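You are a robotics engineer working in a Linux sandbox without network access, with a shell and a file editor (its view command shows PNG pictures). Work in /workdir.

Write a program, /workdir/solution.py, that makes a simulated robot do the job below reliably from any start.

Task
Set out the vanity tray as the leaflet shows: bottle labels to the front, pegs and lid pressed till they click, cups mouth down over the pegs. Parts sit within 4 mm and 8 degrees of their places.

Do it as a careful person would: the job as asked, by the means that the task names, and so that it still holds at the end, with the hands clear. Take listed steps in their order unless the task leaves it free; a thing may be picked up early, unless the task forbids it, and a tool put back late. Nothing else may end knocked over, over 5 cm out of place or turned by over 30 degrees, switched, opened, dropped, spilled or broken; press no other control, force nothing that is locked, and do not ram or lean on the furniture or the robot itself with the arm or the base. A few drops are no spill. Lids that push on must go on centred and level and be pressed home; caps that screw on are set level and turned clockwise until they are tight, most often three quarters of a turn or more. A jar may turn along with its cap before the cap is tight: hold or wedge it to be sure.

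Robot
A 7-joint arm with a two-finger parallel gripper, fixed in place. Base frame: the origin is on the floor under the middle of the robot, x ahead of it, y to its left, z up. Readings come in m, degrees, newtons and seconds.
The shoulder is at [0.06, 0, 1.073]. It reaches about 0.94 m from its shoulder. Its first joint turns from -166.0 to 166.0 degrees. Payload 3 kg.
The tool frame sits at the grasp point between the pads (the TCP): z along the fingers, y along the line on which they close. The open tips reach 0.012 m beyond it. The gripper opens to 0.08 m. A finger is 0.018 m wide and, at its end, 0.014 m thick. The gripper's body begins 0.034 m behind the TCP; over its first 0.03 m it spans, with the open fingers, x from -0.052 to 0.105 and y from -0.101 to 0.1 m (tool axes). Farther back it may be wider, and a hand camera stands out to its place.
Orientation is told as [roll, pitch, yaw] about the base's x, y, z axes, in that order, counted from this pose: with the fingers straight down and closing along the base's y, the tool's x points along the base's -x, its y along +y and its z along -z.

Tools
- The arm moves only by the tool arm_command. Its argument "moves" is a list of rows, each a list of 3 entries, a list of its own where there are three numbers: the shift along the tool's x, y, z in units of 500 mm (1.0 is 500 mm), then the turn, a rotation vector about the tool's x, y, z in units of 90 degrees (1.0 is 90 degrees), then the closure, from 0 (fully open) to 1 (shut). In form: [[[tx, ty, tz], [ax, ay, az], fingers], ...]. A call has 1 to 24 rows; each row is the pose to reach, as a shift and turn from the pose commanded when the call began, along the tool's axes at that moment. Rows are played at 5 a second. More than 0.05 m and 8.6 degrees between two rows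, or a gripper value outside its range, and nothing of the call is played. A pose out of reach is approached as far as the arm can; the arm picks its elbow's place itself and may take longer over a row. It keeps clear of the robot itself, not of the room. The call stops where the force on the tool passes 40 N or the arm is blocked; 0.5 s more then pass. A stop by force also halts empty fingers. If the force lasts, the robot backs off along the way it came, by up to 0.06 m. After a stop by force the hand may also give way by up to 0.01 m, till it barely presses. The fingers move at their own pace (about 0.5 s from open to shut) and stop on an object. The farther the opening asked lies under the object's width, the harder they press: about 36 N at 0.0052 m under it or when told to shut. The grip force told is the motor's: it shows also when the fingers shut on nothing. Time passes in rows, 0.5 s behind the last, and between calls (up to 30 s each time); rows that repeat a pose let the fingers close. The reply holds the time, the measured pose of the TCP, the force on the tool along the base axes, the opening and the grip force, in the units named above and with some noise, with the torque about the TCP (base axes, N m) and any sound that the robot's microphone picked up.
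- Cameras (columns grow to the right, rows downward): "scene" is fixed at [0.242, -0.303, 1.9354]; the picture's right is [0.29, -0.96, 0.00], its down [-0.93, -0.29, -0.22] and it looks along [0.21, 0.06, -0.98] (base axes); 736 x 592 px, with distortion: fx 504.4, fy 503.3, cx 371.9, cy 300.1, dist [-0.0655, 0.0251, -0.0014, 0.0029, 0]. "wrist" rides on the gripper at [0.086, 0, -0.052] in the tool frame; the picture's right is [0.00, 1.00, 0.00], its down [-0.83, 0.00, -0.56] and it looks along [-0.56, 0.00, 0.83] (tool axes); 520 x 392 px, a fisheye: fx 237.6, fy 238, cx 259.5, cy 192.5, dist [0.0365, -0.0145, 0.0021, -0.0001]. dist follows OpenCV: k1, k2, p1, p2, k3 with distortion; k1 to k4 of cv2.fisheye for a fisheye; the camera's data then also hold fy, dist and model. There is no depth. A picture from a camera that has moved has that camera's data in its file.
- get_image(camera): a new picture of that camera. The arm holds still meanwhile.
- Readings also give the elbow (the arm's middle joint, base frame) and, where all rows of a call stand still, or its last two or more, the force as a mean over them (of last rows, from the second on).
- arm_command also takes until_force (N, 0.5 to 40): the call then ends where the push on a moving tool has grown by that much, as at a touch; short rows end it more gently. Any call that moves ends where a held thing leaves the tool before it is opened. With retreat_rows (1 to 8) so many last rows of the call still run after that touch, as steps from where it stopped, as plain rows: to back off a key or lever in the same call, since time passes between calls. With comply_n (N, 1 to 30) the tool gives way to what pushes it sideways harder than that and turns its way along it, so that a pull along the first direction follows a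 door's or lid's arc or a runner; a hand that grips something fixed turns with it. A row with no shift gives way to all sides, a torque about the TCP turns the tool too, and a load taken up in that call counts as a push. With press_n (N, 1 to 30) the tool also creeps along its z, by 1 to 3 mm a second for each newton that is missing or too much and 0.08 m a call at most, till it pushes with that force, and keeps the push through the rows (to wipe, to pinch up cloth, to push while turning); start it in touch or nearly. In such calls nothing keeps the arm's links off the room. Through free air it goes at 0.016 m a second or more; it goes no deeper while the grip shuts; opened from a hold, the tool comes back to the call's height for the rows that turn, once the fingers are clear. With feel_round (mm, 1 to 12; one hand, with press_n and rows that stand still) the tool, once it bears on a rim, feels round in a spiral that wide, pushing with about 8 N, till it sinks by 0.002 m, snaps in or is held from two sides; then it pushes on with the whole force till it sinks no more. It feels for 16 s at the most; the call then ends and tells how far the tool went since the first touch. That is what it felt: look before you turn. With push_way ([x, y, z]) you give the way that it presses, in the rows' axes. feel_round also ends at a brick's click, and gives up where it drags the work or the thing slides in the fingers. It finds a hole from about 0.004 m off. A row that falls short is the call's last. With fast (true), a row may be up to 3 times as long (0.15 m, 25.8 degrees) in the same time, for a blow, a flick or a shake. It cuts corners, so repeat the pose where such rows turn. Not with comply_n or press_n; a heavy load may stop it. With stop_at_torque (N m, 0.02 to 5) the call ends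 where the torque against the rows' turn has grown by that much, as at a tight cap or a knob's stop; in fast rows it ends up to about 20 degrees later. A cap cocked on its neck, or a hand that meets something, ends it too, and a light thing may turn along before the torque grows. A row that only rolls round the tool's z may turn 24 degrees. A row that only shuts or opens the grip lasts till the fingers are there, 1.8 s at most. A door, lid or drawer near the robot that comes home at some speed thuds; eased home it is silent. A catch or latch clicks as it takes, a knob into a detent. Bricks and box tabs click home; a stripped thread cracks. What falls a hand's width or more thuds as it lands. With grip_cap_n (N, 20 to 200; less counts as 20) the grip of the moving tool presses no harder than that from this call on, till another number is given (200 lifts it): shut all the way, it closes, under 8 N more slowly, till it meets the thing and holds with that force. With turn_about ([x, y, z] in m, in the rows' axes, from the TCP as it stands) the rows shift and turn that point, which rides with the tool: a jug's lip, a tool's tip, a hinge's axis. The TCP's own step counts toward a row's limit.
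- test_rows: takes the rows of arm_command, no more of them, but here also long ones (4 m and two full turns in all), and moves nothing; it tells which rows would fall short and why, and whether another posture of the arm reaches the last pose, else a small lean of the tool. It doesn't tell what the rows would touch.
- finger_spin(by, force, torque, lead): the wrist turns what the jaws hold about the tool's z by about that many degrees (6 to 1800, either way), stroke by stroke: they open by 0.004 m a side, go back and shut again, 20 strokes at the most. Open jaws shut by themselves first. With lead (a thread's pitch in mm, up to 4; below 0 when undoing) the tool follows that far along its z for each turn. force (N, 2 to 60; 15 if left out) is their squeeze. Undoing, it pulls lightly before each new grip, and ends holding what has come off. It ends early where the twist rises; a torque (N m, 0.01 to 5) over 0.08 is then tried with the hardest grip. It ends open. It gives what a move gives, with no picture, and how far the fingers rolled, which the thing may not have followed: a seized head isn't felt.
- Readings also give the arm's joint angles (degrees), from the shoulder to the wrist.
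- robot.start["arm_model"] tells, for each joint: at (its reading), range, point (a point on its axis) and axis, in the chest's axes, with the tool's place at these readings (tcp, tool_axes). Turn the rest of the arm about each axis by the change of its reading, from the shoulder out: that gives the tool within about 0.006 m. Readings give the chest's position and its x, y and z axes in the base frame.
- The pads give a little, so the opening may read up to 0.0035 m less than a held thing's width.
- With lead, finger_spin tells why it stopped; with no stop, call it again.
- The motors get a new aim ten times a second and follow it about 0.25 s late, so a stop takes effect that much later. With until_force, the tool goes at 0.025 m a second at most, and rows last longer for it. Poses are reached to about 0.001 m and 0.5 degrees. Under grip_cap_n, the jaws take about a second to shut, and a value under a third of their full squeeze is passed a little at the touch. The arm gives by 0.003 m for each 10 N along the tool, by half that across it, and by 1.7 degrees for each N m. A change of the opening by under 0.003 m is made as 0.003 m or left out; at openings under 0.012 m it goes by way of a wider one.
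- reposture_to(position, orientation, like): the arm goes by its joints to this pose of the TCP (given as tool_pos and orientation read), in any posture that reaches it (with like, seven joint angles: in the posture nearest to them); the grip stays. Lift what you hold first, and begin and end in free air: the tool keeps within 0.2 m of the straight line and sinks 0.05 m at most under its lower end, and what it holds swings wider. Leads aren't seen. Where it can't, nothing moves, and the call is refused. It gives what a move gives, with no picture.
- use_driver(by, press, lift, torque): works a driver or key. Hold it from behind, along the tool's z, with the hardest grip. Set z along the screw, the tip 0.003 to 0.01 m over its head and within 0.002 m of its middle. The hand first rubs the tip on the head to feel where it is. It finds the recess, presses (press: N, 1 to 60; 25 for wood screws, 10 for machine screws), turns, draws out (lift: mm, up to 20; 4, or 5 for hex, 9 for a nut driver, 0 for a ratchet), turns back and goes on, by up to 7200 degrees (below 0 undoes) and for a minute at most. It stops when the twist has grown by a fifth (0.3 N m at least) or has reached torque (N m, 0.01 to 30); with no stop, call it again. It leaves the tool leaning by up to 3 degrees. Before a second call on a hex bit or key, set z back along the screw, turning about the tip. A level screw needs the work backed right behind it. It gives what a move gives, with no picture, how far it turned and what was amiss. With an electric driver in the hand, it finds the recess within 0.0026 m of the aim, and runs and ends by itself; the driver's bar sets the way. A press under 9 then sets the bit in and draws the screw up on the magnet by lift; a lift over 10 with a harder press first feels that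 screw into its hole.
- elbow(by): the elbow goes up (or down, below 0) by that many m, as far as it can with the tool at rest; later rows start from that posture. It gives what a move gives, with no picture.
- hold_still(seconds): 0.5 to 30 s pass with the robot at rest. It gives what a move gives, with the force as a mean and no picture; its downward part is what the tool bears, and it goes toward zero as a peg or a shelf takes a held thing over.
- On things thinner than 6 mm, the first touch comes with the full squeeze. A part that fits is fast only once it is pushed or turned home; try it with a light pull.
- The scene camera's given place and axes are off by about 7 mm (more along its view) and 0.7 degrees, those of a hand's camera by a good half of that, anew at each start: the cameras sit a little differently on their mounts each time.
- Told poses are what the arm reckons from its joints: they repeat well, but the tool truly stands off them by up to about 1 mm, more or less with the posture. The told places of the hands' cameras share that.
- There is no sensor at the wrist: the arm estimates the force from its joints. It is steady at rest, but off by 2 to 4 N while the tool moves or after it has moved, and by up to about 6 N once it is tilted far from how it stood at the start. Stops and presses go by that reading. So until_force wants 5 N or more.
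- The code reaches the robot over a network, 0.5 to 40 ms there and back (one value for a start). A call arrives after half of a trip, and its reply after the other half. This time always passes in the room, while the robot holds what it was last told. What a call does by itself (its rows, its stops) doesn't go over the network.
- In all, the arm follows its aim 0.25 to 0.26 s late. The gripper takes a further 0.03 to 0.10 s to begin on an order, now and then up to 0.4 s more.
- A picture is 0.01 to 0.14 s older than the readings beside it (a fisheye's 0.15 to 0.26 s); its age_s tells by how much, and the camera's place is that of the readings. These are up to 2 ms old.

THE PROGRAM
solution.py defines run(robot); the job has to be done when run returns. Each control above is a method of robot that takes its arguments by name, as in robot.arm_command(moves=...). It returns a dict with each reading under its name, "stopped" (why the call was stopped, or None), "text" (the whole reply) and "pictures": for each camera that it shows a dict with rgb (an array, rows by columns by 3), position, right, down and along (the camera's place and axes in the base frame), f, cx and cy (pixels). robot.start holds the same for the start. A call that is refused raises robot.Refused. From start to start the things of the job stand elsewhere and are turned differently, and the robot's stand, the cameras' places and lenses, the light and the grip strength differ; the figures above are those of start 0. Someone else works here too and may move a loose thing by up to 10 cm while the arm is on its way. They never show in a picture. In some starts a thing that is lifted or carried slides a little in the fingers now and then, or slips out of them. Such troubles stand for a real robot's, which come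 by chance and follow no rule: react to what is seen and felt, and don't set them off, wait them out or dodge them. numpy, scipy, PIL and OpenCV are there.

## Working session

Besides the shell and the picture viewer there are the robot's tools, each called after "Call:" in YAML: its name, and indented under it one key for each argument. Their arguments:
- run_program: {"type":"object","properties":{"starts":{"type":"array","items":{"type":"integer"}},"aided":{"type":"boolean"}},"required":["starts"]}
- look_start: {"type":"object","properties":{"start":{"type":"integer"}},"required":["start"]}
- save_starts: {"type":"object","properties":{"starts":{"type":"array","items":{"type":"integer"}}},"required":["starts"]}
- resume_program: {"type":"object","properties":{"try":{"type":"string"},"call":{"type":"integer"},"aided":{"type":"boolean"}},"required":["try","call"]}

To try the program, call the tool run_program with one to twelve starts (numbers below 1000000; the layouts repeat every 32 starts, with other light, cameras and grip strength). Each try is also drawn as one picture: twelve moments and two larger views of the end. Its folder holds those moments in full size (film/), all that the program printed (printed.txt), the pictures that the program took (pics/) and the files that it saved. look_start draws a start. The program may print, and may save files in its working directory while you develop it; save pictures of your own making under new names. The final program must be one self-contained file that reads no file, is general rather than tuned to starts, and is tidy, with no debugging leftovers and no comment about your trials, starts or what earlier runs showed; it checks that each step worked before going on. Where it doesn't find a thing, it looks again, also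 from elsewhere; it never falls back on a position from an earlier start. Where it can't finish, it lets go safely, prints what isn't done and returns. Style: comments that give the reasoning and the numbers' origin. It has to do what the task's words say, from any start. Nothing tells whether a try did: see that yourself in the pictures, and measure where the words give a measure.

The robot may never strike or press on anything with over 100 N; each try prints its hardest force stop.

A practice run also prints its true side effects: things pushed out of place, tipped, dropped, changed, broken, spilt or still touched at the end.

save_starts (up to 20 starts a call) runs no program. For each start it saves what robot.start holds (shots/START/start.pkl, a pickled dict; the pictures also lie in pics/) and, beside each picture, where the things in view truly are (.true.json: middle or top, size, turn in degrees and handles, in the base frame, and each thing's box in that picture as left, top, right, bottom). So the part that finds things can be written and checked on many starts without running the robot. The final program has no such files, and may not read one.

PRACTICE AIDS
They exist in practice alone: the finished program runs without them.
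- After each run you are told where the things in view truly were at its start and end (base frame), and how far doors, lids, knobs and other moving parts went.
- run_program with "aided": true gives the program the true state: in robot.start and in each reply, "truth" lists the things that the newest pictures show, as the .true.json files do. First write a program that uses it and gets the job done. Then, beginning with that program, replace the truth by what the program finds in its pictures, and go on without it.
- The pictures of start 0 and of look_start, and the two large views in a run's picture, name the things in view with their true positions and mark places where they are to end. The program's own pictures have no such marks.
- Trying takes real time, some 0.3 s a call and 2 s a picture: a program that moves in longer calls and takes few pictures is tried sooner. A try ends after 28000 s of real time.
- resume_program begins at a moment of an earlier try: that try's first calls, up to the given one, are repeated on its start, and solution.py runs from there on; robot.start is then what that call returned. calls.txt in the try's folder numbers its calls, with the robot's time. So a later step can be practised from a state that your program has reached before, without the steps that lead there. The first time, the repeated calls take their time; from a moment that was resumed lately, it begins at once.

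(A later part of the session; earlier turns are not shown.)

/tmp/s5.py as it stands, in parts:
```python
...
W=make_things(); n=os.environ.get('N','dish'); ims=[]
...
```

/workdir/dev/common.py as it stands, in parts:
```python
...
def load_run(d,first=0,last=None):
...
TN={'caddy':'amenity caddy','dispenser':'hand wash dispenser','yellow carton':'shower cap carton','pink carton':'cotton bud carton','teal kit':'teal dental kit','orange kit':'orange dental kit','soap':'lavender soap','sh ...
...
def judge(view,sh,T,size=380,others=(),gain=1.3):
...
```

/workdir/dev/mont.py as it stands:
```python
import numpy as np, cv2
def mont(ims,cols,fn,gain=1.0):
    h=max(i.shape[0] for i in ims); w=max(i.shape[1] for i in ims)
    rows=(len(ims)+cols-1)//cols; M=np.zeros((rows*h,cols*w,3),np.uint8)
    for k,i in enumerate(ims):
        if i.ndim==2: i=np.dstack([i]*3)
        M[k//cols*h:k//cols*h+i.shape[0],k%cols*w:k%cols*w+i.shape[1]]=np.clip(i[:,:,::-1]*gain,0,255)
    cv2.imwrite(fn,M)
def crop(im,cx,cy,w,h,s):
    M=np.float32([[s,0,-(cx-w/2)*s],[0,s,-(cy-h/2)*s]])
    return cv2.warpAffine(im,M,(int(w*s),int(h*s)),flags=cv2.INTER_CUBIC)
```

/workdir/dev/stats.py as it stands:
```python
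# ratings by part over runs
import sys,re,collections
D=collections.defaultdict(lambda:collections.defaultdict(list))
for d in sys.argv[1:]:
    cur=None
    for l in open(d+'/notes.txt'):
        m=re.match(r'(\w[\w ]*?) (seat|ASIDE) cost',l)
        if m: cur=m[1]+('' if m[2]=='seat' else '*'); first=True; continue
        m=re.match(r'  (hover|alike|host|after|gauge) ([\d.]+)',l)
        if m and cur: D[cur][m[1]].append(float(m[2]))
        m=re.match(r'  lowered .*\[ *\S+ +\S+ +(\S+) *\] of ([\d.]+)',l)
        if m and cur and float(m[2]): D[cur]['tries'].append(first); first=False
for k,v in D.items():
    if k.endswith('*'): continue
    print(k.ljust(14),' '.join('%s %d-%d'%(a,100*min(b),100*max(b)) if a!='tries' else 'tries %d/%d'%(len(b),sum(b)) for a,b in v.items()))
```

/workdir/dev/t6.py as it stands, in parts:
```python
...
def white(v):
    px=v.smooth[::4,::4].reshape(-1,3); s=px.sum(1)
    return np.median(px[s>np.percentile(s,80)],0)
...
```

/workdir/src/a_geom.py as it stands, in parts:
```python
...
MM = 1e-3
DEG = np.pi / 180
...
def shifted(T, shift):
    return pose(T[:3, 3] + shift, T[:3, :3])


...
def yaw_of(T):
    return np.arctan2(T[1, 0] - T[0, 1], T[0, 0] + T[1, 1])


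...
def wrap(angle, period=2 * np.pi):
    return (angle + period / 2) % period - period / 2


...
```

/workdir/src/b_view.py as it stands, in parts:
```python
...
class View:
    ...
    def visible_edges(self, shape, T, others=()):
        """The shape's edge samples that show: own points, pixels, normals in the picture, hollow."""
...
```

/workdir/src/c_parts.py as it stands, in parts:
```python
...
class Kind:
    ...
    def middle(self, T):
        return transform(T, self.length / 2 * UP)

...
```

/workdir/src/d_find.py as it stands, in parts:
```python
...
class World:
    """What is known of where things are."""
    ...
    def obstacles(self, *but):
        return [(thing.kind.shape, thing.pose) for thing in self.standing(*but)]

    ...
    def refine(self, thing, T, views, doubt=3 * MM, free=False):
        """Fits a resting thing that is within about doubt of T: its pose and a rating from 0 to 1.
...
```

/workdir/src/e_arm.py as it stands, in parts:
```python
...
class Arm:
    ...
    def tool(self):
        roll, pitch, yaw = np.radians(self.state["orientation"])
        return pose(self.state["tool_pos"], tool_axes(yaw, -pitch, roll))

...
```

Call:
run_program:
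  starts: [160,161,162,163,166,168,169,170,171,172,174,175]
  aided: true

```text
start 160: the program ran to its end; ended at 756 s after 485 calls; force stops 0; side effects: none; picture: runs/040_start160/film.png
truly, at the start (base frame, m): hand wash dispenser middle [0.822, -0.07, 0.835], turned 38.0 degrees; amenity caddy middle [0.399, 0.023, 0.771], turned 1.0 degrees; shower cap carton middle [0.369, 0.271, 0.79], turned -90.0 degrees; cotton bud carton middle [0.351, -0.246, 0.79], turned 107.0 degrees; teal dental kit middle [0.62, 0.16, 0.84], turned 0.0 degrees; comb carton middle [0.58, 0.16, 0.82], turned 0.0 degrees; orange dental kit middle [0.546, 0.16, 0.84], turned 0.0 degrees; welcome sign middle [0.383, 0.159, 0.785], turned 0.0 degrees; rinse cup middle [0.461, -0.554, 0.782], turned 105.0 degrees; rinse cup middle [0.647, -0.588, 0.782], turned -101.0 degrees; shampoo miniature middle [0.414, -0.238, 0.781], turned -107.0 degrees; conditioner miniature middle [0.308, -0.427, 0.781], turned 100.0 degrees; shower gel miniature middle [0.427, -0.67, 0.781], turned 20.0 degrees; body lotion miniature middle [0.403, -0.399, 0.781], turned -169.0 degrees; china soap dish middle [0.56, 0.312, 0.751], turned -91.0 degrees; lavender soap middle [0.324, -0.078, 0.75], turned 82.0 degrees
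truly, at the end (base frame, m): hand wash dispenser middle [0.591, -0.075, 0.845], turned -89.0 degrees; amenity caddy middle [0.595, -0.176, 0.781], turned -90.0 degrees; shower cap carton middle [0.581, -0.152, 0.805], turned -90.0 degrees; cotton bud carton middle [0.581, -0.198, 0.805], turned 90.0 degrees; teal dental kit middle [0.607, -0.145, 0.85], turned -90.0 degrees; comb carton middle [0.607, -0.175, 0.83], turned -90.0 degrees; orange dental kit middle [0.607, -0.208, 0.85], turned -90.0 degrees; welcome sign middle [0.503, -0.394, 0.79], turned -90.0 degrees; rinse cup middle [0.595, -0.424, 0.792], turned 105.0 degrees; rinse cup middle [0.595, -0.343, 0.792], turned -104.0 degrees; shampoo miniature middle [0.505, -0.165, 0.791], turned -89.0 degrees; conditioner miniature middle [0.504, -0.21, 0.791], turned -90.0 degrees; shower gel miniature middle [0.504, -0.256, 0.791], turned -92.0 degrees; body lotion miniature middle [0.504, -0.301, 0.791], turned -90.0 degrees; china soap dish middle [0.505, -0.086, 0.761], turned 90.0 degrees; lavender soap middle [0.505, -0.086, 0.774], turned -90.0 degrees
The tray is set out.

start 161: the program ran to its end; ended at 810 s after 528 calls; force stops 0; side effects: none; picture: runs/040_start161/film.png
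truly, at the start (base frame, m): hand wash dispenser middle [0.344, 0.558, 0.835], turned -9.0 degrees; amenity caddy middle [0.27, 0.489, 0.771], turned -42.0 degrees; shower cap carton middle [0.132, 0.677, 0.79], turned 161.0 degrees; cotton bud carton middle [0.104, 0.593, 0.79], turned -55.0 degrees; teal dental kit middle [0.312, 0.711, 0.84], turned 47.0 degrees; comb carton middle [0.285, 0.682, 0.82], turned 47.0 degrees; orange dental kit middle [0.262, 0.657, 0.84], turned 47.0 degrees; welcome sign middle [0.153, 0.536, 0.785], turned 47.0 degrees; rinse cup middle [0.743, 0.099, 0.782], turned -3.0 degrees; rinse cup middle [0.797, 0.195, 0.782], turned -46.0 degrees; shampoo miniature middle [0.563, 0.098, 0.781], turned 45.0 degrees; conditioner miniature middle [0.412, 0.278, 0.781], turned -165.0 degrees; shower gel miniature middle [0.535, 0.187, 0.781], turned -167.0 degrees; body lotion miniature middle [0.313, 0.264, 0.781], turned -136.0 degrees; china soap dish middle [0.327, 0.368, 0.751], turned -27.0 degrees; lavender soap middle [0.511, 0.673, 0.75], turned -41.0 degrees
truly, at the end (base frame, m): hand wash dispenser middle [0.47, 0.506, 0.845], turned -44.0 degrees; amenity caddy middle [0.545, 0.438, 0.781], turned -45.0 degrees; shower cap carton middle [0.52, 0.445, 0.805], turned 135.0 degrees; cotton bud carton middle [0.552, 0.412, 0.805], turned -45.0 degrees; teal dental kit middle [0.532, 0.469, 0.85], turned -45.0 degrees; comb carton middle [0.554, 0.446, 0.83], turned -45.0 degrees; orange dental kit middle [0.575, 0.425, 0.85], turned -44.0 degrees; welcome sign middle [0.634, 0.218, 0.79], turned -45.0 degrees; rinse cup middle [0.721, 0.262, 0.792], turned 0.0 degrees; rinse cup middle [0.663, 0.32, 0.792], turned -45.0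 degrees; shampoo miniature middle [0.473, 0.382, 0.791], turned -44.0 degrees; conditioner miniature middle [0.505, 0.35, 0.791], turned -46.0 degrees; shower gel miniature middle [0.537, 0.319, 0.791], turned -43.0 degrees; body lotion miniature middle [0.569, 0.286, 0.791], turned -45.0 degrees; china soap dish middle [0.417, 0.439, 0.761], turned 135.0 degrees; lavender soap middle [0.417, 0.439, 0.774], turned -45.0 degrees
The tray is set out.

start 162: the program ran to its end; ended at 835 s after 505 calls; force stops 0; side effects: none; picture: runs/040_start162/film.png
truly, at the start (base frame, m): hand wash dispenser middle [0.469, 0.684, 0.835], turned 104.0 degrees; amenity caddy middle [0.392, 0.281, 0.771], turned 44.0 degrees; shower cap carton middle [0.424, 0.388, 0.79], turned 144.0 degrees; cotton bud carton middle [0.221, 0.372, 0.79], turned -93.0 degrees; teal dental kit middle [0.431, 0.516, 0.84], turned 45.0 degrees; comb carton middle [0.403, 0.488, 0.82], turned 45.0 degrees; orange dental kit middle [0.379, 0.464, 0.84], turned 45.0 degrees; welcome sign middle [0.265, 0.348, 0.785], turned 45.0 degrees; rinse cup middle [0.838, -0.099, 0.782], turned -164.0 degrees; rinse cup middle [0.943, 0.044, 0.782], turned -65.0 degrees; shampoo miniature middle [0.551, 0.089, 0.781], turned 76.0 degrees; conditioner miniature middle [0.636, -0.023, 0.781], turned 143.0 degrees; shower gel miniature middle [0.56, 0.002, 0.781], turned -46.0 degrees; body lotion miniature middle [0.477, 0.054, 0.781], turned -74.0 degrees; china soap dish middle [0.293, 0.231, 0.751], turned -30.0 degrees; lavender soap middle [0.392, 0.164, 0.75], turned -33.0 degrees
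truly, at the end (base frame, m): hand wash dispenser middle [0.577, 0.329, 0.845], turned -44.0 degrees; amenity caddy middle [0.651, 0.262, 0.781], turned -45.0 degrees; shower cap carton middle [0.625, 0.269, 0.805], turned 135.0 degrees; cotton bud carton middle [0.657, 0.236, 0.805], turned -45.0 degrees; teal dental kit middle [0.638, 0.292, 0.85], turned -45.0 degrees; comb carton middle [0.66, 0.27, 0.83], turned -46.0 degrees; orange dental kit middle [0.681, 0.248, 0.85], turned -46.0 degrees; welcome sign middle [0.741, 0.041, 0.79], turned -45.0 degrees; rinse cup middle [0.826, 0.082, 0.792], turned -164.0 degrees; rinse cup middle [0.769, 0.142, 0.792], turned -66.0 degrees; shampoo miniature middle [0.58, 0.205, 0.791], turned -44.0 degrees; conditioner miniature middle [0.612, 0.173, 0.791], turned -45.0 degrees; shower gel miniature middle [0.642, 0.141, 0.791], turned -43.0 degrees; body lotion miniature middle [0.674, 0.109, 0.791], turned -42.0 degrees; china soap dish middle [0.524, 0.261, 0.761], turned 135.0 degrees; lavender soap middle [0.524, 0.261, 0.774], turned 135.0 degrees
right cup: the right cup slipped out of the fingers.
dish: the dish slipped out of the fingers.
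The tray is set out.

start 163: the program ran to its end; ended at 788 s after 497 calls; force stops 0; side effects: none; picture: runs/040_start163/film.png
truly, at the start (base frame, m): hand wash dispenser middle [0.546, 0.098, 0.835], turned -167.0 degrees; amenity caddy middle [0.403, 0.133, 0.771], turned 5.0 degrees; shower cap carton middle [0.679, 0.14, 0.79], turned 153.0 degrees; cotton bud carton middle [0.468, 0.269, 0.79], turned -113.0 degrees; teal dental kit middle [0.57, 0.21, 0.84], turned 0.0 degrees; comb carton middle [0.53, 0.21, 0.82], turned 0.0 degrees; orange dental kit middle [0.496, 0.21, 0.84], turned 0.0 degrees; welcome sign middle [0.333, 0.209, 0.785], turned 0.0 degrees; rinse cup middle [0.428, -0.502, 0.782], turned -100.0 degrees; rinse cup middle [0.542, -0.558, 0.782], turned 23.0 degrees; shampoo miniature middle [0.349, -0.293, 0.781], turned 78.0 degrees; conditioner miniature middle [0.357, -0.118, 0.781], turned -59.0 degrees; shower gel miniature middle [0.284, -0.605, 0.781], turned -36.0 degrees; body lotion miniature middle [0.288, 0.14, 0.781], turned 64.0 degrees; china soap dish middle [0.312, 0.052, 0.751], turned -4.0 degrees; lavender soap middle [0.287, -0.123, 0.75], turned 149.0 degrees
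truly, at the end (base frame, m): hand wash dispenser middle [0.54, -0.025, 0.845], turned -89.0 degrees; amenity caddy middle [0.545, -0.126, 0.781], turned -91.0 degrees; shower cap carton middle [0.532, -0.102, 0.805], turned 89.0 degrees; cotton bud carton middle [0.531, -0.149, 0.805], turned 89.0 degrees; teal dental kit middle [0.557, -0.095, 0.85], turned -91.0 degrees; comb carton middle [0.557, -0.126, 0.83], turned -90.0 degrees; orange dental kit middle [0.558, -0.158, 0.85], turned -90.0 degrees; welcome sign middle [0.452, -0.345, 0.79], turned -90.0 degrees; rinse cup middle [0.545, -0.374, 0.792], turned -101.0 degrees; rinse cup middle [0.545, -0.293, 0.792], turned 22.0 degrees; shampoo miniature middle [0.455, -0.115, 0.791], turned -92.0 degrees; conditioner miniature middle [0.454, -0.16, 0.791], turned -89.0 degrees; shower gel miniature middle [0.454, -0.206, 0.791], turned -90.0 degrees; body lotion miniature middle [0.455, -0.25, 0.791], turned -90.0 degrees; china soap dish middle [0.456, -0.035, 0.761], turned -90.0 degrees; lavender soap middle [0.455, -0.036, 0.774], turned -90.0 degrees
The tray is set out.

start 166: the program ran to its end; ended at 880 s after 540 calls; force stops 0; side effects: none; picture: runs/040_start166/film.png
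truly, at the start (base frame, m): hand wash dispenser middle [0.209, 0.524, 0.835], turned 159.0 degrees; amenity caddy middle [0.622, 0.478, 0.771], turned 34.0 degrees; shower cap carton middle [0.497, 0.456, 0.79], turned -4.0 degrees; cotton bud carton middle [0.447, 0.627, 0.79], turned -138.0 degrees; teal dental kit middle [0.361, 0.516, 0.84], turned 45.0 degrees; comb carton middle [0.332, 0.488, 0.82], turned 45.0 degrees; orange dental kit middle [0.308, 0.464, 0.84], turned 45.0 degrees; welcome sign middle [0.194, 0.348, 0.785], turned 45.0 degrees; rinse cup middle [0.785, -0.066, 0.782], turned -47.0 degrees; rinse cup middle [0.885, 0.006, 0.782], turned 91.0 degrees; shampoo miniature middle [0.775, -0.206, 0.781], turned 108.0 degrees; conditioner miniature middle [0.302, 0.136, 0.781], turned -29.0 degrees; shower gel miniature middle [0.499, -0.027, 0.781], turned -147.0 degrees; body lotion miniature middle [0.602, -0.183, 0.781], turned 53.0 degrees; china soap dish middle [0.287, 0.282, 0.751], turned 129.0 degrees; lavender soap middle [0.45, 0.068, 0.75], turned -125.0 degrees
truly, at the end (base frame, m): hand wash dispenser middle [0.506, 0.329, 0.845], turned -46.0 degrees; amenity caddy middle [0.581, 0.261, 0.781], turned -45.0 degrees; shower cap carton middle [0.555, 0.267, 0.805], turned -45.0 degrees; cotton bud carton middle [0.588, 0.235, 0.805], turned -45.0 degrees; teal dental kit middle [0.568, 0.291, 0.85], turned -45.0 degrees; comb carton middle [0.59, 0.269, 0.83], turned -45.0 degrees; orange dental kit middle [0.612, 0.248, 0.85], turned -45.0 degrees; welcome sign middle [0.67, 0.04, 0.79], turned -45.0 degrees; rinse cup middle [0.756, 0.085, 0.792], turned -47.0 degrees; rinse cup middle [0.698, 0.143, 0.792], turned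 91.0 degrees; shampoo miniature middle [0.509, 0.205, 0.791], turned -46.0 degrees; conditioner miniature middle [0.54, 0.174, 0.791], turned -45.0 degrees; shower gel miniature middle [0.573, 0.141, 0.791], turned -45.0 degrees; body lotion miniature middle [0.605, 0.109, 0.791], turned -44.0 degrees; china soap dish middle [0.454, 0.261, 0.761], turned -45.0 degrees; lavender soap middle [0.453, 0.261, 0.774], turned 135.0 degrees
The tray is set out.

start 168: the program ran to its end; ended at 1199 s after 817 calls; force stops 0; side effects: none; picture: runs/040_start168/film.png
truly, at the start (base frame, m): hand wash dispenser middle [0.117, 0.588, 0.835], turned 131.0 degrees; amenity caddy middle [0.328, 0.482, 0.771], turned -152.0 degrees; shower cap carton middle [0.052, 0.523, 0.79], turned 132.0 degrees; cotton bud carton middle [0.059, 0.451, 0.79], turned 167.0 degrees; teal dental kit middle [0.29, 0.587, 0.84], turned 45.0 degrees; comb carton middle [0.261, 0.559, 0.82], turned 45.0 degrees; orange dental kit middle [0.237, 0.535, 0.84], turned 45.0 degrees; welcome sign middle [0.123, 0.419, 0.785], turned 45.0 degrees; rinse cup middle [0.685, -0.002, 0.782], turned -52.0 degrees; rinse cup middle [0.825, 0.131, 0.782], turned -146.0 degrees; shampoo miniature middle [0.54, 0.017, 0.781], turned 111.0 degrees; conditioner miniature middle [0.176, 0.344, 0.781], turned 179.0 degrees; shower gel miniature middle [0.381, 0.147, 0.781], turned -157.0 degrees; body lotion miniature middle [0.481, 0.04, 0.781], turned -131.0 degrees; china soap dish middle [0.266, 0.304, 0.751], turned -78.0 degrees; lavender soap middle [0.295, 0.162, 0.75], turned -127.0 degrees
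truly, at the end (base frame, m): hand wash dispenser middle [0.435, 0.401, 0.845], turned -48.0 degrees; amenity caddy middle [0.51, 0.332, 0.781], turned -45.0 degrees; shower cap carton middle [0.485, 0.34, 0.805], turned 135.0 degrees; cotton bud carton middle [0.516, 0.307, 0.805], turned 135.0 degrees; teal dental kit middle [0.497, 0.362, 0.85], turned -45.0 degrees; comb carton middle [0.52, 0.341, 0.83], turned -45.0 degrees; orange dental kit middle [0.541, 0.318, 0.85], turned -45.0 degrees; welcome sign middle [0.599, 0.112, 0.79], turned -45.0 degrees; rinse cup middle [0.628, 0.213, 0.792], turned -53.0 degrees; rinse cup middle [0.685, 0.157, 0.792], turned -148.0 degrees; shampoo miniature middle [0.439, 0.275, 0.791], turned -45.0 degrees; conditioner miniature middle [0.47, 0.244, 0.791], turned -45.0 degrees; shower gel miniature middle [0.501, 0.212, 0.791], turned -43.0 degrees; body lotion miniature middle [0.534, 0.18, 0.791], turned -45.0 degrees; china soap dish middle [0.381, 0.332, 0.761], turned 136.0 degrees; lavender soap middle [0.381, 0.332, 0.774], turned -45.0 degrees
dish: the dish does not go in.
dish: the dish does not go in.
The tray is set out.

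start 169: the program ran to its end; ended at 1061 s after 677 calls; force stops 0; side effects: none; picture: runs/040_start169/film.png
truly, at the start (base frame, m): hand wash dispenser middle [0.558, 0.715, 0.835], turned 141.0 degrees; amenity caddy middle [0.24, 0.515, 0.771], turned 31.0 degrees; shower cap carton middle [0.35, 0.508, 0.79], turned -165.0 degrees; cotton bud carton middle [0.424, 0.783, 0.79], turned -162.0 degrees; teal dental kit middle [0.243, 0.666, 0.84], turned 45.0 degrees; comb carton middle [0.215, 0.637, 0.82], turned 45.0 degrees; orange dental kit middle [0.191, 0.613, 0.84], turned 45.0 degrees; welcome sign middle [0.077, 0.497, 0.785], turned 45.0 degrees; rinse cup middle [0.707, 0.004, 0.782], turned -108.0 degrees; rinse cup middle [0.814, 0.146, 0.782], turned -10.0 degrees; shampoo miniature middle [0.575, 0.006, 0.781], turned -47.0 degrees; conditioner miniature middle [0.348, 0.246, 0.781], turned -87.0 degrees; shower gel miniature middle [0.531, 0.154, 0.781], turned -140.0 degrees; body lotion miniature middle [0.415, 0.168, 0.781], turned -24.0 degrees; china soap dish middle [0.172, 0.396, 0.751], turned -112.0 degrees; lavender soap middle [0.256, 0.283, 0.75], turned -57.0 degrees
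truly, at the end (base frame, m): hand wash dispenser middle [0.436, 0.472, 0.845], turned -43.0 degrees; amenity caddy middle [0.509, 0.402, 0.781], turned -45.0 degrees; shower cap carton middle [0.485, 0.409, 0.805], turned 135.0 degrees; cotton bud carton middle [0.516, 0.377, 0.805], turned 135.0 degrees; teal dental kit middle [0.495, 0.433, 0.85], turned -45.0 degrees; comb carton middle [0.518, 0.411, 0.83], turned -44.0 degrees; orange dental kit middle [0.54, 0.39, 0.85], turned -45.0 degrees; welcome sign middle [0.598, 0.183, 0.79], turned -45.0 degrees; rinse cup middle [0.685, 0.227, 0.792], turned -112.0 degrees; rinse cup middle [0.628, 0.284, 0.792], turned -9.0 degrees; shampoo miniature middle [0.439, 0.346, 0.791], turned -45.0 degrees; conditioner miniature middle [0.47, 0.315, 0.791], turned -45.0 degrees; shower gel miniature middle [0.501, 0.282, 0.791], turned -44.0 degrees; body lotion miniature middle [0.534, 0.25, 0.791], turned -44.0 degrees; china soap dish middle [0.382, 0.403, 0.761], turned 135.0 degrees; lavender soap middle [0.382, 0.403, 0.774], turned -44.0 degrees
teal kit: the teal kit slipped out of the fingers.
conditioner: the conditioner slipped out of the fingers.
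The tray is set out.

start 170: the program ran to its end; ended at 861 s after 545 calls; force stops 0; side effects: none; picture: runs/040_start170/film.png
truly, at the start (base frame, m): hand wash dispenser middle [0.14, 0.722, 0.835], turned -70.0 degrees; amenity caddy middle [0.313, 0.578, 0.771], turned 51.0 degrees; shower cap carton middle [0.072, 0.596, 0.79], turned 179.0 degrees; cotton bud carton middle [0.429, 0.699, 0.79], turned -5.0 degrees; teal dental kit middle [0.295, 0.712, 0.84], turned 46.0 degrees; comb carton middle [0.268, 0.683, 0.82], turned 46.0 degrees; orange dental kit middle [0.244, 0.659, 0.84], turned 46.0 degrees; welcome sign middle [0.132, 0.54, 0.785], turned 46.0 degrees; rinse cup middle [0.712, 0.131, 0.782], turned 99.0 degrees; rinse cup middle [0.824, 0.186, 0.782], turned -31.0 degrees; shampoo miniature middle [0.412, 0.24, 0.781], turned -8.0 degrees; conditioner miniature middle [0.621, 0.576, 0.781], turned -56.0 degrees; shower gel miniature middle [0.801, 0.296, 0.781], turned -135.0 degrees; body lotion miniature middle [0.374, 0.293, 0.781], turned 176.0 degrees; china soap dish middle [0.198, 0.422, 0.751], turned 149.0 degrees; lavender soap middle [0.3, 0.372, 0.75], turned -56.0 degrees
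truly, at the end (base frame, m): hand wash dispenser middle [0.435, 0.541, 0.845], turned -43.0 degrees; amenity caddy middle [0.509, 0.473, 0.781], turned -45.0 degrees; shower cap carton middle [0.484, 0.48, 0.805], turned 135.0 degrees; cotton bud carton middle [0.516, 0.447, 0.805], turned -45.0 degrees; teal dental kit middle [0.497, 0.504, 0.85], turned -45.0 degrees; comb carton middle [0.518, 0.482, 0.83], turned -45.0 degrees; orange dental kit middle [0.539, 0.46, 0.85], turned -45.0 degrees; welcome sign middle [0.599, 0.254, 0.79], turned -45.0 degrees; rinse cup middle [0.685, 0.298, 0.792], turned 98.0 degrees; rinse cup middle [0.628, 0.355, 0.792], turned -30.0 degrees; shampoo miniature middle [0.438, 0.416, 0.791], turned -44.0 degrees; conditioner miniature middle [0.47, 0.385, 0.791], turned -47.0 degrees; shower gel miniature middle [0.502, 0.353, 0.791], turned -48.0 degrees; body lotion miniature middle [0.534, 0.321, 0.791], turned -43.0 degrees; china soap dish middle [0.382, 0.474, 0.761], turned 135.0 degrees; lavender soap middle [0.381, 0.473, 0.774], turned -45.0 degrees
orange kit: the orange kit slipped out of the fingers.
The tray is set out.

start 171: the program ran to its end; ended at 965 s after 566 calls; force stops 0; side effects: none; picture: runs/040_start171/film.png
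truly, at the start (base frame, m): hand wash dispenser middle [0.487, 0.531, 0.835], turned 175.0 degrees; amenity caddy middle [0.311, 0.385, 0.771], turned 21.0 degrees; shower cap carton middle [0.649, 0.475, 0.79], turned 3.0 degrees; cotton bud carton middle [0.354, 0.635, 0.79], turned 47.0 degrees; teal dental kit middle [0.303, 0.539, 0.84], turned 36.0 degrees; comb carton middle [0.271, 0.516, 0.82], turned 36.0 degrees; orange dental kit middle [0.243, 0.496, 0.84], turned 36.0 degrees; welcome sign middle [0.111, 0.4, 0.785], turned 36.0 degrees; rinse cup middle [0.633, -0.103, 0.782], turned -71.0 degrees; rinse cup middle [0.805, -0.044, 0.782], turned -58.0 degrees; shampoo miniature middle [0.436, 0.06, 0.781], turned -137.0 degrees; conditioner miniature middle [0.344, 0.234, 0.781], turned -107.0 degrees; shower gel miniature middle [0.711, -0.158, 0.781], turned 62.0 degrees; body lotion miniature middle [0.36, 0.155, 0.781], turned 31.0 degrees; china soap dish middle [0.204, 0.296, 0.751], turned 29.0 degrees; lavender soap middle [0.277, 0.196, 0.75], turned -30.0 degrees
truly, at the end (base frame, m): hand wash dispenser middle [0.471, 0.366, 0.845], turned -45.0 degrees; amenity caddy middle [0.545, 0.296, 0.781], turned -45.0 degrees; shower cap carton middle [0.519, 0.303, 0.805], turned -45.0 degrees; cotton bud carton middle [0.552, 0.27, 0.805], turned 135.0 degrees; teal dental kit middle [0.532, 0.327, 0.85], turned -45.0 degrees; comb carton middle [0.554, 0.305, 0.83], turned -45.0 degrees; orange dental kit middle [0.576, 0.284, 0.85], turned -45.0 degrees; welcome sign middle [0.634, 0.076, 0.79], turned -45.0 degrees; rinse cup middle [0.721, 0.12, 0.792], turned -70.0 degrees; rinse cup middle [0.664, 0.178, 0.792], turned -60.0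 degrees; shampoo miniature middle [0.474, 0.24, 0.791], turned -45.0 degrees; conditioner miniature middle [0.505, 0.209, 0.791], turned -45.0 degrees; shower gel miniature middle [0.538, 0.177, 0.791], turned -46.0 degrees; body lotion miniature middle [0.569, 0.144, 0.791], turned -43.0 degrees; china soap dish middle [0.419, 0.297, 0.761], turned -45.0 degrees; lavender soap middle [0.416, 0.3, 0.774], turned -44.0 degrees
The tray is set out.

start 172: the program ran to its end; ended at 827 s after 527 calls; force stops 0; side effects: none; picture: runs/040_start172/film.png
truly, at the start (base frame, m): hand wash dispenser middle [0.259, 0.673, 0.835], turned -162.0 degrees; amenity caddy middle [0.443, 0.506, 0.771], turned 48.0 degrees; shower cap carton middle [0.268, 0.431, 0.79], turned 46.0 degrees; cotton bud carton middle [0.661, 0.567, 0.79], turned 155.0 degrees; teal dental kit middle [0.493, 0.695, 0.84], turned 49.0 degrees; comb carton middle [0.467, 0.665, 0.82], turned 49.0 degrees; orange dental kit middle [0.444, 0.639, 0.84], turned 49.0 degrees; welcome sign middle [0.338, 0.516, 0.785], turned 49.0 degrees; rinse cup middle [0.844, 0.05, 0.782], turned 153.0 degrees; rinse cup middle [0.936, 0.127, 0.782], turned -150.0 degrees; shampoo miniature middle [0.414, 0.288, 0.781], turned 159.0 degrees; conditioner miniature middle [0.592, 0.048, 0.781], turned 119.0 degrees; shower gel miniature middle [0.673, 0.131, 0.781], turned -28.0 degrees; body lotion miniature middle [0.531, 0.211, 0.781], turned 28.0 degrees; china soap dish middle [0.375, 0.36, 0.751], turned -153.0 degrees; lavender soap middle [0.485, 0.262, 0.75], turned 136.0 degrees
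truly, at the end (base frame, m): hand wash dispenser middle [0.577, 0.471, 0.845], turned -44.0 degrees; amenity caddy middle [0.65, 0.403, 0.781], turned -45.0 degrees; shower cap carton middle [0.625, 0.41, 0.805], turned 135.0 degrees; cotton bud carton middle [0.657, 0.377, 0.805], turned 135.0 degrees; teal dental kit middle [0.636, 0.434, 0.85], turned -45.0 degrees; comb carton middle [0.66, 0.411, 0.83], turned -45.0 degrees; orange dental kit middle [0.682, 0.39, 0.85], turned -45.0 degrees; welcome sign middle [0.74, 0.183, 0.79], turned -45.0 degrees; rinse cup middle [0.769, 0.284, 0.792], turned 152.0 degrees; rinse cup middle [0.826, 0.227, 0.792], turned -75.0 degrees; shampoo miniature middle [0.58, 0.346, 0.791], turned -44.0 degrees; conditioner miniature middle [0.612, 0.315, 0.791], turned -45.0 degrees; shower gel miniature middle [0.644, 0.282, 0.791], turned -46.0 degrees; body lotion miniature middle [0.675, 0.251, 0.791], turned -43.0 degrees; china soap dish middle [0.524, 0.403, 0.761], turned 135.0 degrees; lavender soap middle [0.521, 0.401, 0.774], turned -45.0 degrees
The tray is set out.

start 174: the program ran to its end; ended at 872 s after 560 calls; force stops 0; side effects: none; picture: runs/040_start174/film.png
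truly, at the start (base frame, m): hand wash dispenser middle [0.509, 0.513, 0.835], turned 32.0 degrees; amenity caddy middle [0.408, 0.374, 0.771], turned 42.0 degrees; shower cap carton middle [0.281, 0.336, 0.79], turned 54.0 degrees; cotton bud carton middle [0.647, 0.599, 0.79], turned 163.0 degrees; teal dental kit middle [0.396, 0.552, 0.84], turned 45.0 degrees; comb carton middle [0.367, 0.523, 0.82], turned 45.0 degrees; orange dental kit middle [0.343, 0.499, 0.84], turned 45.0 degrees; welcome sign middle [0.229, 0.383, 0.785], turned 45.0 degrees; rinse cup middle [0.822, -0.058, 0.782], turned -61.0 degrees; rinse cup middle [0.964, 0.029, 0.782], turned 125.0 degrees; shampoo miniature middle [0.674, -0.076, 0.781], turned -147.0 degrees; conditioner miniature middle [0.491, 0.156, 0.781], turned -37.0 degrees; shower gel miniature middle [0.574, 0.024, 0.781], turned 156.0 degrees; body lotion miniature middle [0.449, 0.224, 0.781], turned 114.0 degrees; china soap dish middle [0.21, 0.531, 0.751], turned 156.0 degrees; lavender soap middle [0.353, 0.241, 0.75], turned -54.0 degrees
truly, at the end (base frame, m): hand wash dispenser middle [0.541, 0.365, 0.845], turned -44.0 degrees; amenity caddy middle [0.616, 0.296, 0.781], turned -45.0 degrees; shower cap carton middle [0.59, 0.303, 0.805], turned 135.0 degrees; cotton bud carton middle [0.623, 0.27, 0.805], turned 135.0 degrees; teal dental kit middle [0.602, 0.327, 0.85], turned -45.0 degrees; comb carton middle [0.624, 0.304, 0.83], turned -45.0 degrees; orange dental kit middle [0.648, 0.283, 0.85], turned -45.0 degrees; welcome sign middle [0.705, 0.077, 0.79], turned -45.0 degrees; rinse cup middle [0.791, 0.121, 0.792], turned -60.0 degrees; rinse cup middle [0.734, 0.178, 0.792], turned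 126.0 degrees; shampoo miniature middle [0.545, 0.241, 0.791], turned -44.0 degrees; conditioner miniature middle [0.576, 0.209, 0.791], turned -44.0 degrees; shower gel miniature middle [0.608, 0.176, 0.791], turned -48.0 degrees; body lotion miniature middle [0.64, 0.144, 0.791], turned -45.0 degrees; china soap dish middle [0.488, 0.297, 0.761], turned 135.0 degrees; lavender soap middle [0.487, 0.297, 0.774], turned 134.0 degrees
The tray is set out.

start 175: the program ran to its end; ended at 867 s after 561 calls; force stops 0; side effects: none; picture: runs/040_start175/film.png
truly, at the start (base frame, m): hand wash dispenser middle [0.453, 0.611, 0.835], turned 23.0 degrees; amenity caddy middle [0.28, 0.495, 0.771], turned 22.0 degrees; shower cap carton middle [0.146, 0.658, 0.79], turned 98.0 degrees; cotton bud carton middle [0.046, 0.514, 0.79], turned -159.0 degrees; teal dental kit middle [0.293, 0.674, 0.84], turned 50.0 degrees; comb carton middle [0.267, 0.644, 0.82], turned 50.0 degrees; orange dental kit middle [0.245, 0.618, 0.84], turned 50.0 degrees; welcome sign middle [0.141, 0.492, 0.785], turned 50.0 degrees; rinse cup middle [0.662, -0.021, 0.782], turned -40.0 degrees; rinse cup middle [0.796, 0.131, 0.782], turned -39.0 degrees; shampoo miniature middle [0.528, -0.026, 0.781], turned 112.0 degrees; conditioner miniature middle [0.191, 0.355, 0.781], turned -1.0 degrees; shower gel miniature middle [0.605, -0.146, 0.781], turned 139.0 degrees; body lotion miniature middle [0.42, 0.147, 0.781], turned -27.0 degrees; china soap dish middle [0.248, 0.299, 0.751], turned -41.0 degrees; lavender soap middle [0.351, 0.086, 0.75], turned -44.0 degrees
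truly, at the end (base frame, m): hand wash dispenser middle [0.4, 0.435, 0.845], turned -46.0 degrees; amenity caddy middle [0.474, 0.366, 0.781], turned -45.0 degrees; shower cap carton middle [0.448, 0.375, 0.805], turned 134.0 degrees; cotton bud carton middle [0.482, 0.342, 0.805], turned 135.0 degrees; teal dental kit middle [0.461, 0.398, 0.85], turned -45.0 degrees; comb carton middle [0.483, 0.374, 0.83], turned -45.0 degrees; orange dental kit middle [0.505, 0.353, 0.85], turned -45.0 degrees; welcome sign middle [0.563, 0.147, 0.79], turned -45.0 degrees; rinse cup middle [0.65, 0.191, 0.792], turned -42.0 degrees; rinse cup middle [0.593, 0.249, 0.792], turned -39.0 degrees; shampoo miniature middle [0.403, 0.31, 0.791], turned -45.0 degrees; conditioner miniature middle [0.434, 0.28, 0.791], turned -44.0 degrees; shower gel miniature middle [0.467, 0.246, 0.791], turned -47.0 degrees; body lotion miniature middle [0.499, 0.215, 0.791], turned -43.0 degrees; china soap dish middle [0.347, 0.368, 0.761], turned -45.0 degrees; lavender soap middle [0.347, 0.368, 0.774], turned 135.0 degrees
teal kit: the teal kit slipped out of the fingers.
The tray is set out.
```

```bash
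cd /workdir; awk '/^dish/{p=1} /^soap/{p=0} p' runs/040_start168/notes.txt | cut -c1-150 | head -120
```

```text
dish seat cost 1.0 w 9 [-168.   16.] call 365
  latest 0.41
  hover 0.42 [4.2 1.7 1. ] 0.2
dish seat cost 0.7 w 9 [-167.    8.] call 369
  latest 0.42
  hover 0.47 [1.3 0.5 0.3] -0.3
  closed w9.1 f36.0 s0.40 r0.42 [ 0.1 -0.4  0.1]
  gauge 0.44 [-0.1 -0.1 -0. ] slid 0.44 [-0.3 -0.2  0. ] 384
  host tray [-0.3 -0.2  0.6]
  lowered [0. 0.] [-0.4 -0.3  9.3] of 10.0 [-0.5, -1.0, 0.9] 388
  gauge 0.44 [ 0.8 -0.   0.2] slid 0.42 [-0.5 -0.1 -0.1] 393
  refit 0.44 turned 0.50 [-4.8 -0.2  0.6] 6
  host tray [ 0.1  0.2 -0.2]
  lowered [0. 0.] [-0.4 -0.8  9.1] of 10.0 [-1.3, -0.5, -0.8] 396
  lowered [-1. -1.] [ 0.2 -0.   8.9] of 10.0 [-1.8, 0.0, 1.5] 400
  lowered [1. 1.] [-0.5  0.4  9.1] of 10.0 [-1.3, -0.1, 0.9] 404
  gauge 0.46 [ 0.3  0.  -0.1] slid 0.45 [ 0.6 -0.  -0.3] 409
  refit 0.46 turned 0.51 [-2.2 -0.1 -0.2] 3
  host tray [-0.1 -0.3  0.1]
  lowered [ 1. -1.] [0.1 0.5 9.2] of 10.0 [-0.8, 0.4, -1.0] 412
  lowered [-1.  1.] [ 0.1 -0.3  9. ] of 10.0 [0.2, -1.1, 0.5] 416
  lowered [-1.9 -1.9] [-0.4  0.   8.7] of 10.0 [-0.8, -0.7, 2.1] 420
  lowered [1.9 1.9] [ 0.1 -0.   9.3] of 10.0 [-0.7, -1.1, 0.0] 424
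  lowered [-0.  -1.4] [-0.2  0.4  9.1] of 10.0 [-0.4, -0.8, 0.7] 428
  lowered [0.  1.4] [ 0.  -0.1  8.9] of 10.0 [-0.4, -0.6, 1.3] 432
  gauge 0.46 [-0.   0.1 -0.1] slid 0.47 [-0.4  0.1  0.1] 437
  refit 0.46 turned 0.48 [-2.5 -0.   0.2] 3
  host tray [ 0.1  0.3 -0.3]
  lowered [ 1.4 -0. ] [-0.2  0.4  9.2] of 10.0 [-1.3, -0.4, 1.8] 440
  lowered [-1.4  0. ] [-0.1  0.1  9.4] of 10.0 [0.3, -1.4, -1.6] 444
  lowered [ 1.9 -1.9] [-0.7  1.   9.4] of 10.0 [-1.3, 1.6, -1.0] 449
  lowered [-1.9  1.9] [ 0.8 -0.6  9.3] of 10.0 [1.0, -2.1, -0.9] 453
  lowered [-2.8 -2.8] [-0.2 -0.1  9.3] of 10.0 [-1.3, -1.5, 1.1] 457
  lowered [2.8 2.8] [-0.  -0.1  9.4] of 10.0 [-0.2, -1.6, 0.4] 461
TROUBLE the dish does not go in 462
  gauge 0.49 [ 0.1  0.1 -0.1] slid 0.49 [-0.1  0.1 -0. ] 469
  lowered [0. 0.] [0.3 0.4 0.2] of 0 [-0.4, -0.9, 2.1] 472
  after 0.40 rival 0.00 [-1.3  0.3  0.1] 0.4
dish seat cost 1.3 w 9 [-168.   16.] call 477
  latest 0.42
  hover 0.47 [ 0.3 -0.2 -0.2] 0.1
  closed w9.1 f35.6 s0.46 r0.53 [ 0.4 -0.5  0. ]
  gauge 0.50 [ 0.  -0.1 -0.1] slid 0.49 [-0.3 -0.1 -0.1] 492
  host tray [ 0.1 -0.3  0.5]
  lowered [0. 0.] [-0.1 -0.   5.6] of 10.0 [-0.4, -0.5, -0.3] 497
  gauge 0.31 [1.1 0.1 0.2] slid 0.41 [ 2.1  0.1 -1.8] 502
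  felt 1.8 505
  refit 0.41 turned 0.44 [-4.2  0.1  0. ] 7
  host tray [-0.  -0.  -0.1]
  lowered [0. 0.] [0.2 0.2 7.7] of 10.0 [2.2, 0.2, -2.2] 509
  lowered [-1. -1.] [-0.2 -0.1  7.2] of 10.0 [-0.1, -0.4, 0.0] 513
  lowered [1. 1.] [ 0.  -0.4  7.1] of 10.0 [-0.9, -1.9, 0.8] 517
  gauge 0.28 [ 0.1  0.  -0.1] slid 0.33 [-0.6 -0.1  0.1] 522
  refit 0.33 turned 0.48 [-8.4 -0.2  1.3] 12
  host tray [-0.   0.1  0.1]
  lowered [ 1. -1.] [-0.7  0.6  8.2] of 10.0 [-1.5, -0.7, 1.0] 525
  lowered [-1.  1.] [ 0.1 -0.1  7.9] of 10.0 [0.2, -0.4, 1.3] 529
  lowered [-1.9 -1.9] [ 0.4 -0.1  7.4] of 10.0 [-0.9, -1.1, 0.5] 533
  lowered [1.9 1.9] [-0.3  0.2  8. ] of 10.0 [-0.7, -2.9, 0.3] 537
  lowered [ 0.  -1.4] [-0.4  0.2  7.3] of 10.0 [0.2, -2.2, 0.5] 541
  lowered [-0.   1.4] [-0.1  0.2  7.6] of 10.0 [0.7, -1.6, -0.9] 545
  gauge 0.30 [0.4 0.  0. ] slid 0.34 [-0.5 -0.1  0.1] 550
  refit 0.34 turned 0.49 [-7.9 -0.3  1. ] 12
  host tray [0.1 0.1 0. ]
  lowered [1.4 0. ] [-0.5  0.1  8.4] of 10.0 [-0.7, -2.4, 0.9] 553
  lowered [-1.4 -0. ] [-0.2 -0.   7.8] of 10.0 [-0.4, -2.3, -0.1] 557
  lowered [ 1.9 -1.9] [-0.8  0.9 11.6] of 10.0 [0.6, 0.2, 0.8] 562
  lowered [-1.9  1.9] [ 0.8 -0.9  8.3] of 10.0 [1.6, -3.6, 0.3] 566
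  lowered [-2.8 -2.8] [0.7 0.9 7.6] of 10.0 [1.0, -1.5, -1.3] 570
  lowered [2.8 2.8] [ 0.1 -0.5  8.4] of 10.0 [0.2, -1.5, 1.5] 574
TROUBLE the dish does not go in 575
  gauge 0.39 [0.  0.  0.2] slid 0.38 [ 1.1 -0.1  3.2] 582
  lowered [0. 0.] [0.2 0.4 3.2] of 0 [-0.7, -1.2, 0.8] 585
  after 0.33 rival 0.00 [-0.9  0.2  0.3] 0.3
dish seat cost 2.6 w 9 [-167.    8.] call 590
  latest 0.47
  hover 0.48 [-2.1 -0.7  0. ] 0.1
  closed w9.1 f35.9 s0.41 r0.48 [ 0.5 -0.3  0.2]
  gauge 0.39 [ 0.1 -0.1 -0. ] slid 0.45 [-1.9 -0.3  0.1] 606
  host tray [-0.6  0.2  0.1]
  lowered [0. 0.] [0.1 0.2 7.8] of 10.0 [0.6, -0.8, 0.5] 610
  gauge 0.37 [1.1 0.1 0.2] slid 0.88 [-5.  -0.2 -0.3] 615
  refit 0.88 turned 0.87 [-4.8 -0.2 -0.4] 3
  host tray [ 0.5 -0.3 -0.5]
  lowered [0. 0.] [-0.1  0.1  8.7] of 10.0 [0.6, -1.9, 0.7] 618
  lowered [-1. -1.] [-0.5  0.2  1.1] of 10.0 [-0.3, -2.3, 1.2] 622
  after 0.42 rival 0.19 [-0.6 -0.1  0.6] 0.4
```

```bash
cd /workdir; for s in 171 172; do awk '/^dish/{p=1} /^shampoo/{p=0} p' runs/040_start$s/notes.txt | cut -c1-150; echo; done; python3 dev/stats.py runs/040_* 2>&1 | tail -40
```

```text
dish seat cost 3.2 w 9 [119.   8.] call 358
  latest 0.89
  hover 0.72 [0.2 0.7 1.4] -0.2
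  closed w9.1 f27.0 s0.94 r0.93 [-0.3 -0.5 -0. ]
  gauge 0.92 [ 0.5 -0.1 -0.2] slid 0.92 [ 0.5 -0.2 -0.3] 373
  host tray [ 0.5  0.1 -0.5]
  lowered [0. 0.] [0.4 0.2 1.2] of 10.0 [-0.2, 0.5, 1.1] 376
  after 0.47 rival 0.26 [0.6 0.4 1.2] 0.2
conditioner ASIDE cost 1.1 w 20 [ 35. -16.] call 379
  latest 0.59
  hover 0.73 [0.1 0.6 0.1] 0.0
conditioner ASIDE cost 1.1 w 20 [ 45. -16.] call 383
  latest 0.74
  hover 0.75 [-0.  -0.1  0.2] 0.0
  closed w20.1 f26.9 s0.86 r0.86 [-0.1 -0.4  0.1]
  gauge 0.96 [-0.  -0.1 -0.4] slid 0.96 [-0.1 -0.1 -0.1] 397
  label -4
  lowered [0. 0.] [-0.3  0.2  0.4] of 0 [-2.2, -0.6, 1.8] 400
  after 0.68 rival 0.00 [ 0.5 -0.3  0. ] 0.0
soap ASIDE cost 6.4 w 34 [151. -24.] call 403
  latest 0.51
  hover 0.51 [-1.5 -0.5 -0.1] -0.2
  closed w33.4 f27.1 s0.79 r0.94 [ 0.5 -0.1 -0.7]
  gauge 0.87 [-0.5  0.2  0.4] slid 0.87 [-1.1  0.2  0.8] 417
  lowered [0. 0.] [ 0.   0.5 -0.1] of 0 [-0.3, 0.8, 6.8] 420
  after 0.70 rival 0.00 [-0.1  0.4  0.2] 0.3
soap seat cost 2.0 w 54 [-180.   16.] call 423
  latest 0.69
  hover 0.70 [-0.2  0.9  0.2] 0.1
  closed w53.2 f27.3 s0.96 r0.77 [-0.2 -0.1 -0. ]
  gauge 0.78 [ 0.3 -0.1 -0.1] slid 0.78 [ 0.4 -0.  -0.2] 440
  host tray [0.2 0.1 0.4]
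  host dish [0.2 0.5 1. ]
  lowered [0. 0.] [ 0.2  0.7 -0.6] of 8.0 [-1.7, -1.2, 6.7] 443
  after 0.25 rival 0.25 [-0.3  1.2  0. ] 3.0
  after 0.30 rival 0.33 [-0.8  0.7 -0.2] 0.2
  after 0.45 rival 0.41 [-1.   0.3 -0.1] 1.8

dish seat cost 7.8 w 9 [117.  16.] call 332
  latest 0.64
  hover 0.72 [ 0.4 -0.3  0.8] -0.3
  closed w9.2 f30.2 s0.79 r0.64 [ 0.4  0.5 -0.1]
  gauge 0.87 [ 0.2  0.2 -0.1] slid 0.86 [ 0.3  0.2 -0.2] 347
  host tray [ 1.5 -0.8  0.1]
  lowered [0. 0.] [-0.5 -0.4  1.1] of 10.0 [0.7, 0.7, 1.3] 350
  after 0.79 rival 0.40 [0.4 0.2 1. ] 0.0
body lotion ASIDE cost 0.0 w 20 [125.  -0.] call 353
  latest 0.66
  hover 0.66 [ 0.3  0.1 -0.2] 0.0
  closed w20.0 f30.1 s0.79 r0.75 [-0.  -0.4 -0.2]
  gauge 0.91 [ 0.  -0.2 -0. ] slid 0.92 [-0.  -0.2  0.1] 367
  label -8
  lowered [0. 0.] [-0.   0.5 -0.2] of 0 [0.5, -0.9, 1.5] 370
  after 0.76 rival 0.00 [ 0.3  0.4 -0.1] 0.0
soap seat cost 5.6 w 54 [-135.   16.] call 373
  latest 0.76
  hover 0.72 [ 0.7 -1.   0.5] 0.5
  closed w53.0 f30.1 s0.52 r0.63 [-0.7 -0.1 -0.5]
  gauge 0.39 [-0.3 -0.  -0.2] slid 0.54 [-2.3  0.   2.3] 389
  host tray [ 0.1 -0.1  0.1]
  host dish [ 0.1 -0.1  1.2]
  lowered [0. 0.] [-0.   0.1 -0.5] of 8.0 [0.3, 0.1, 6.9] 392
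  after 0.25 rival 0.12 [0.6 0.1 0.2] 1.3

left peg       hover 23-62 gauge 37-90 tries 12/12 after 48-68
right peg      hover 27-64 gauge 37-95 tries 12/12 after 30-72
left cup       hover 51-71 gauge 77-93 tries 12/12 after 50-71
right cup      hover 56-66 gauge 79-96 tries 11/11 after 49-72
jar            hover 39-65 gauge 61-86 tries 13/12 after 30-57
lid            hover 48-68 gauge 48-82 tries 12/12 after 35-65
caddy          hover 46-81 alike 39300-54700 gauge 60-91 tries 12/12 after 32-78
yellow carton  hover 71-92 gauge 66-98 tries 13/12 after 54-98
pink carton    hover 46-90 gauge 76-98 tries 15/12 after 78-97
orange kit     hover 68-92 gauge 86-96 tries 13/12 after 59-85
comb           hover 54-83 gauge 70-96 tries 17/12 after 0-82
teal kit       hover 65-92 gauge 83-99 tries 27/12 after 54-87
dispenser      hover 41-52 alike 25100-31100 gauge 43-75 tries 12/12 after 35-62
dish           hover 42-75 gauge 28-92 tries 47/14 after 33-79
soap           hover 55-95 gauge 18-81 tries 12/12 after 25-75
shampoo        hover 45-70 gauge 82-99 tries 12/12 after 39-71
conditioner    hover 51-84 gauge 92-100 tries 12/12 after 40-87
shower gel     hover 36-72 gauge 63-89 tries 12/12 after 39-64
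body lotion    hover 52-82 gauge 70-91 tries 12/12 after 46-82
sign           hover 55-84 tries 22/15 after 59-90
```

```bash
cd /workdir; cat > /tmp/t20.py <<'E'
exec(open('/workdir/dev/common.py').read())
np.set_printoptions(precision=1,suppress=True)
note=lambda *w:None
d=sys.argv[1]; n=sys.argv[2]; calls=list(map(int,sys.argv[3:]))
L,V=load_run(d); W=World(); th=W.things[n]; kind=th.kind; ims=[]
for c in calls:
    v=min(V,key=lambda v:abs(v.meta['call']-c)); m=v.meta
    for k,t in W.things.items(): t.pose=m['poses'][k]
    T=v.tool@m['held'] if m['holding']==n else th.pose
    t=[t for t in m['truth'] if t['name']==TN[n]][0]
    Tt=shifted(T,t['centre']-kind.middle(T)); oth=W.obstacles(th)
    print(m['call'],'err',(kind.middle(T)-t['centre'])*1000,'yaw',wrap(yaw_of(T)/DEG-t['yaw'],180),t['tilt'],'rate true',W.refine(th,Tt,[v],1.5*MM)[1],'bel',W.refine(th,T,[v],1.5*MM)[1])
    raw=judge(v,kind.shape,Tt,380,oth,1.0)
    P,px,nr,ho=v.visible_edges(kind.shape,Tt,oth); lo,hi=px.min(0)-8,px.max(0)+8; cc=(lo+hi)/2; w=max(hi-lo)
    g=np.clip((v.rgb-v.white.mean()*0.6)*2.5,0,255).astype(np.uint8)
    ims.append(np.vstack([cv2.resize(crop(g,cc[0],cc[1],w,w,380/w),(380,380)),judge(v,kind.shape,T,380,oth,1.0),raw]))
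cv2.imwrite('/tmp/a.png',np.hstack(ims)[:,:,::-1])
E
python3 /tmp/t20.py runs/040_start168 dish 367 369 373 378 384
```

```text
367 err [ 1.  -0.7 -0.8] yaw 0.4510538438333356 0 rate true 0.66221386 bel 0.6501576
369 err [ 1.  -0.7 -0.8] yaw 0.4510538438333356 0 rate true 0.5926929 bel 0.5925157
373 err [5.2 1.  0.2] yaw 0.6076480806062818 0 rate true 0.6760896 bel 0.42428705
377 err [6.4 1.  0.4] yaw 0.18625553517631488 0 rate true 0.40382713 bel 0.2500224
384 err [-4.  -4.3  0.6] yaw -0.6182022738372837 0 rate true 0.15915816 bel 0.09699755
```

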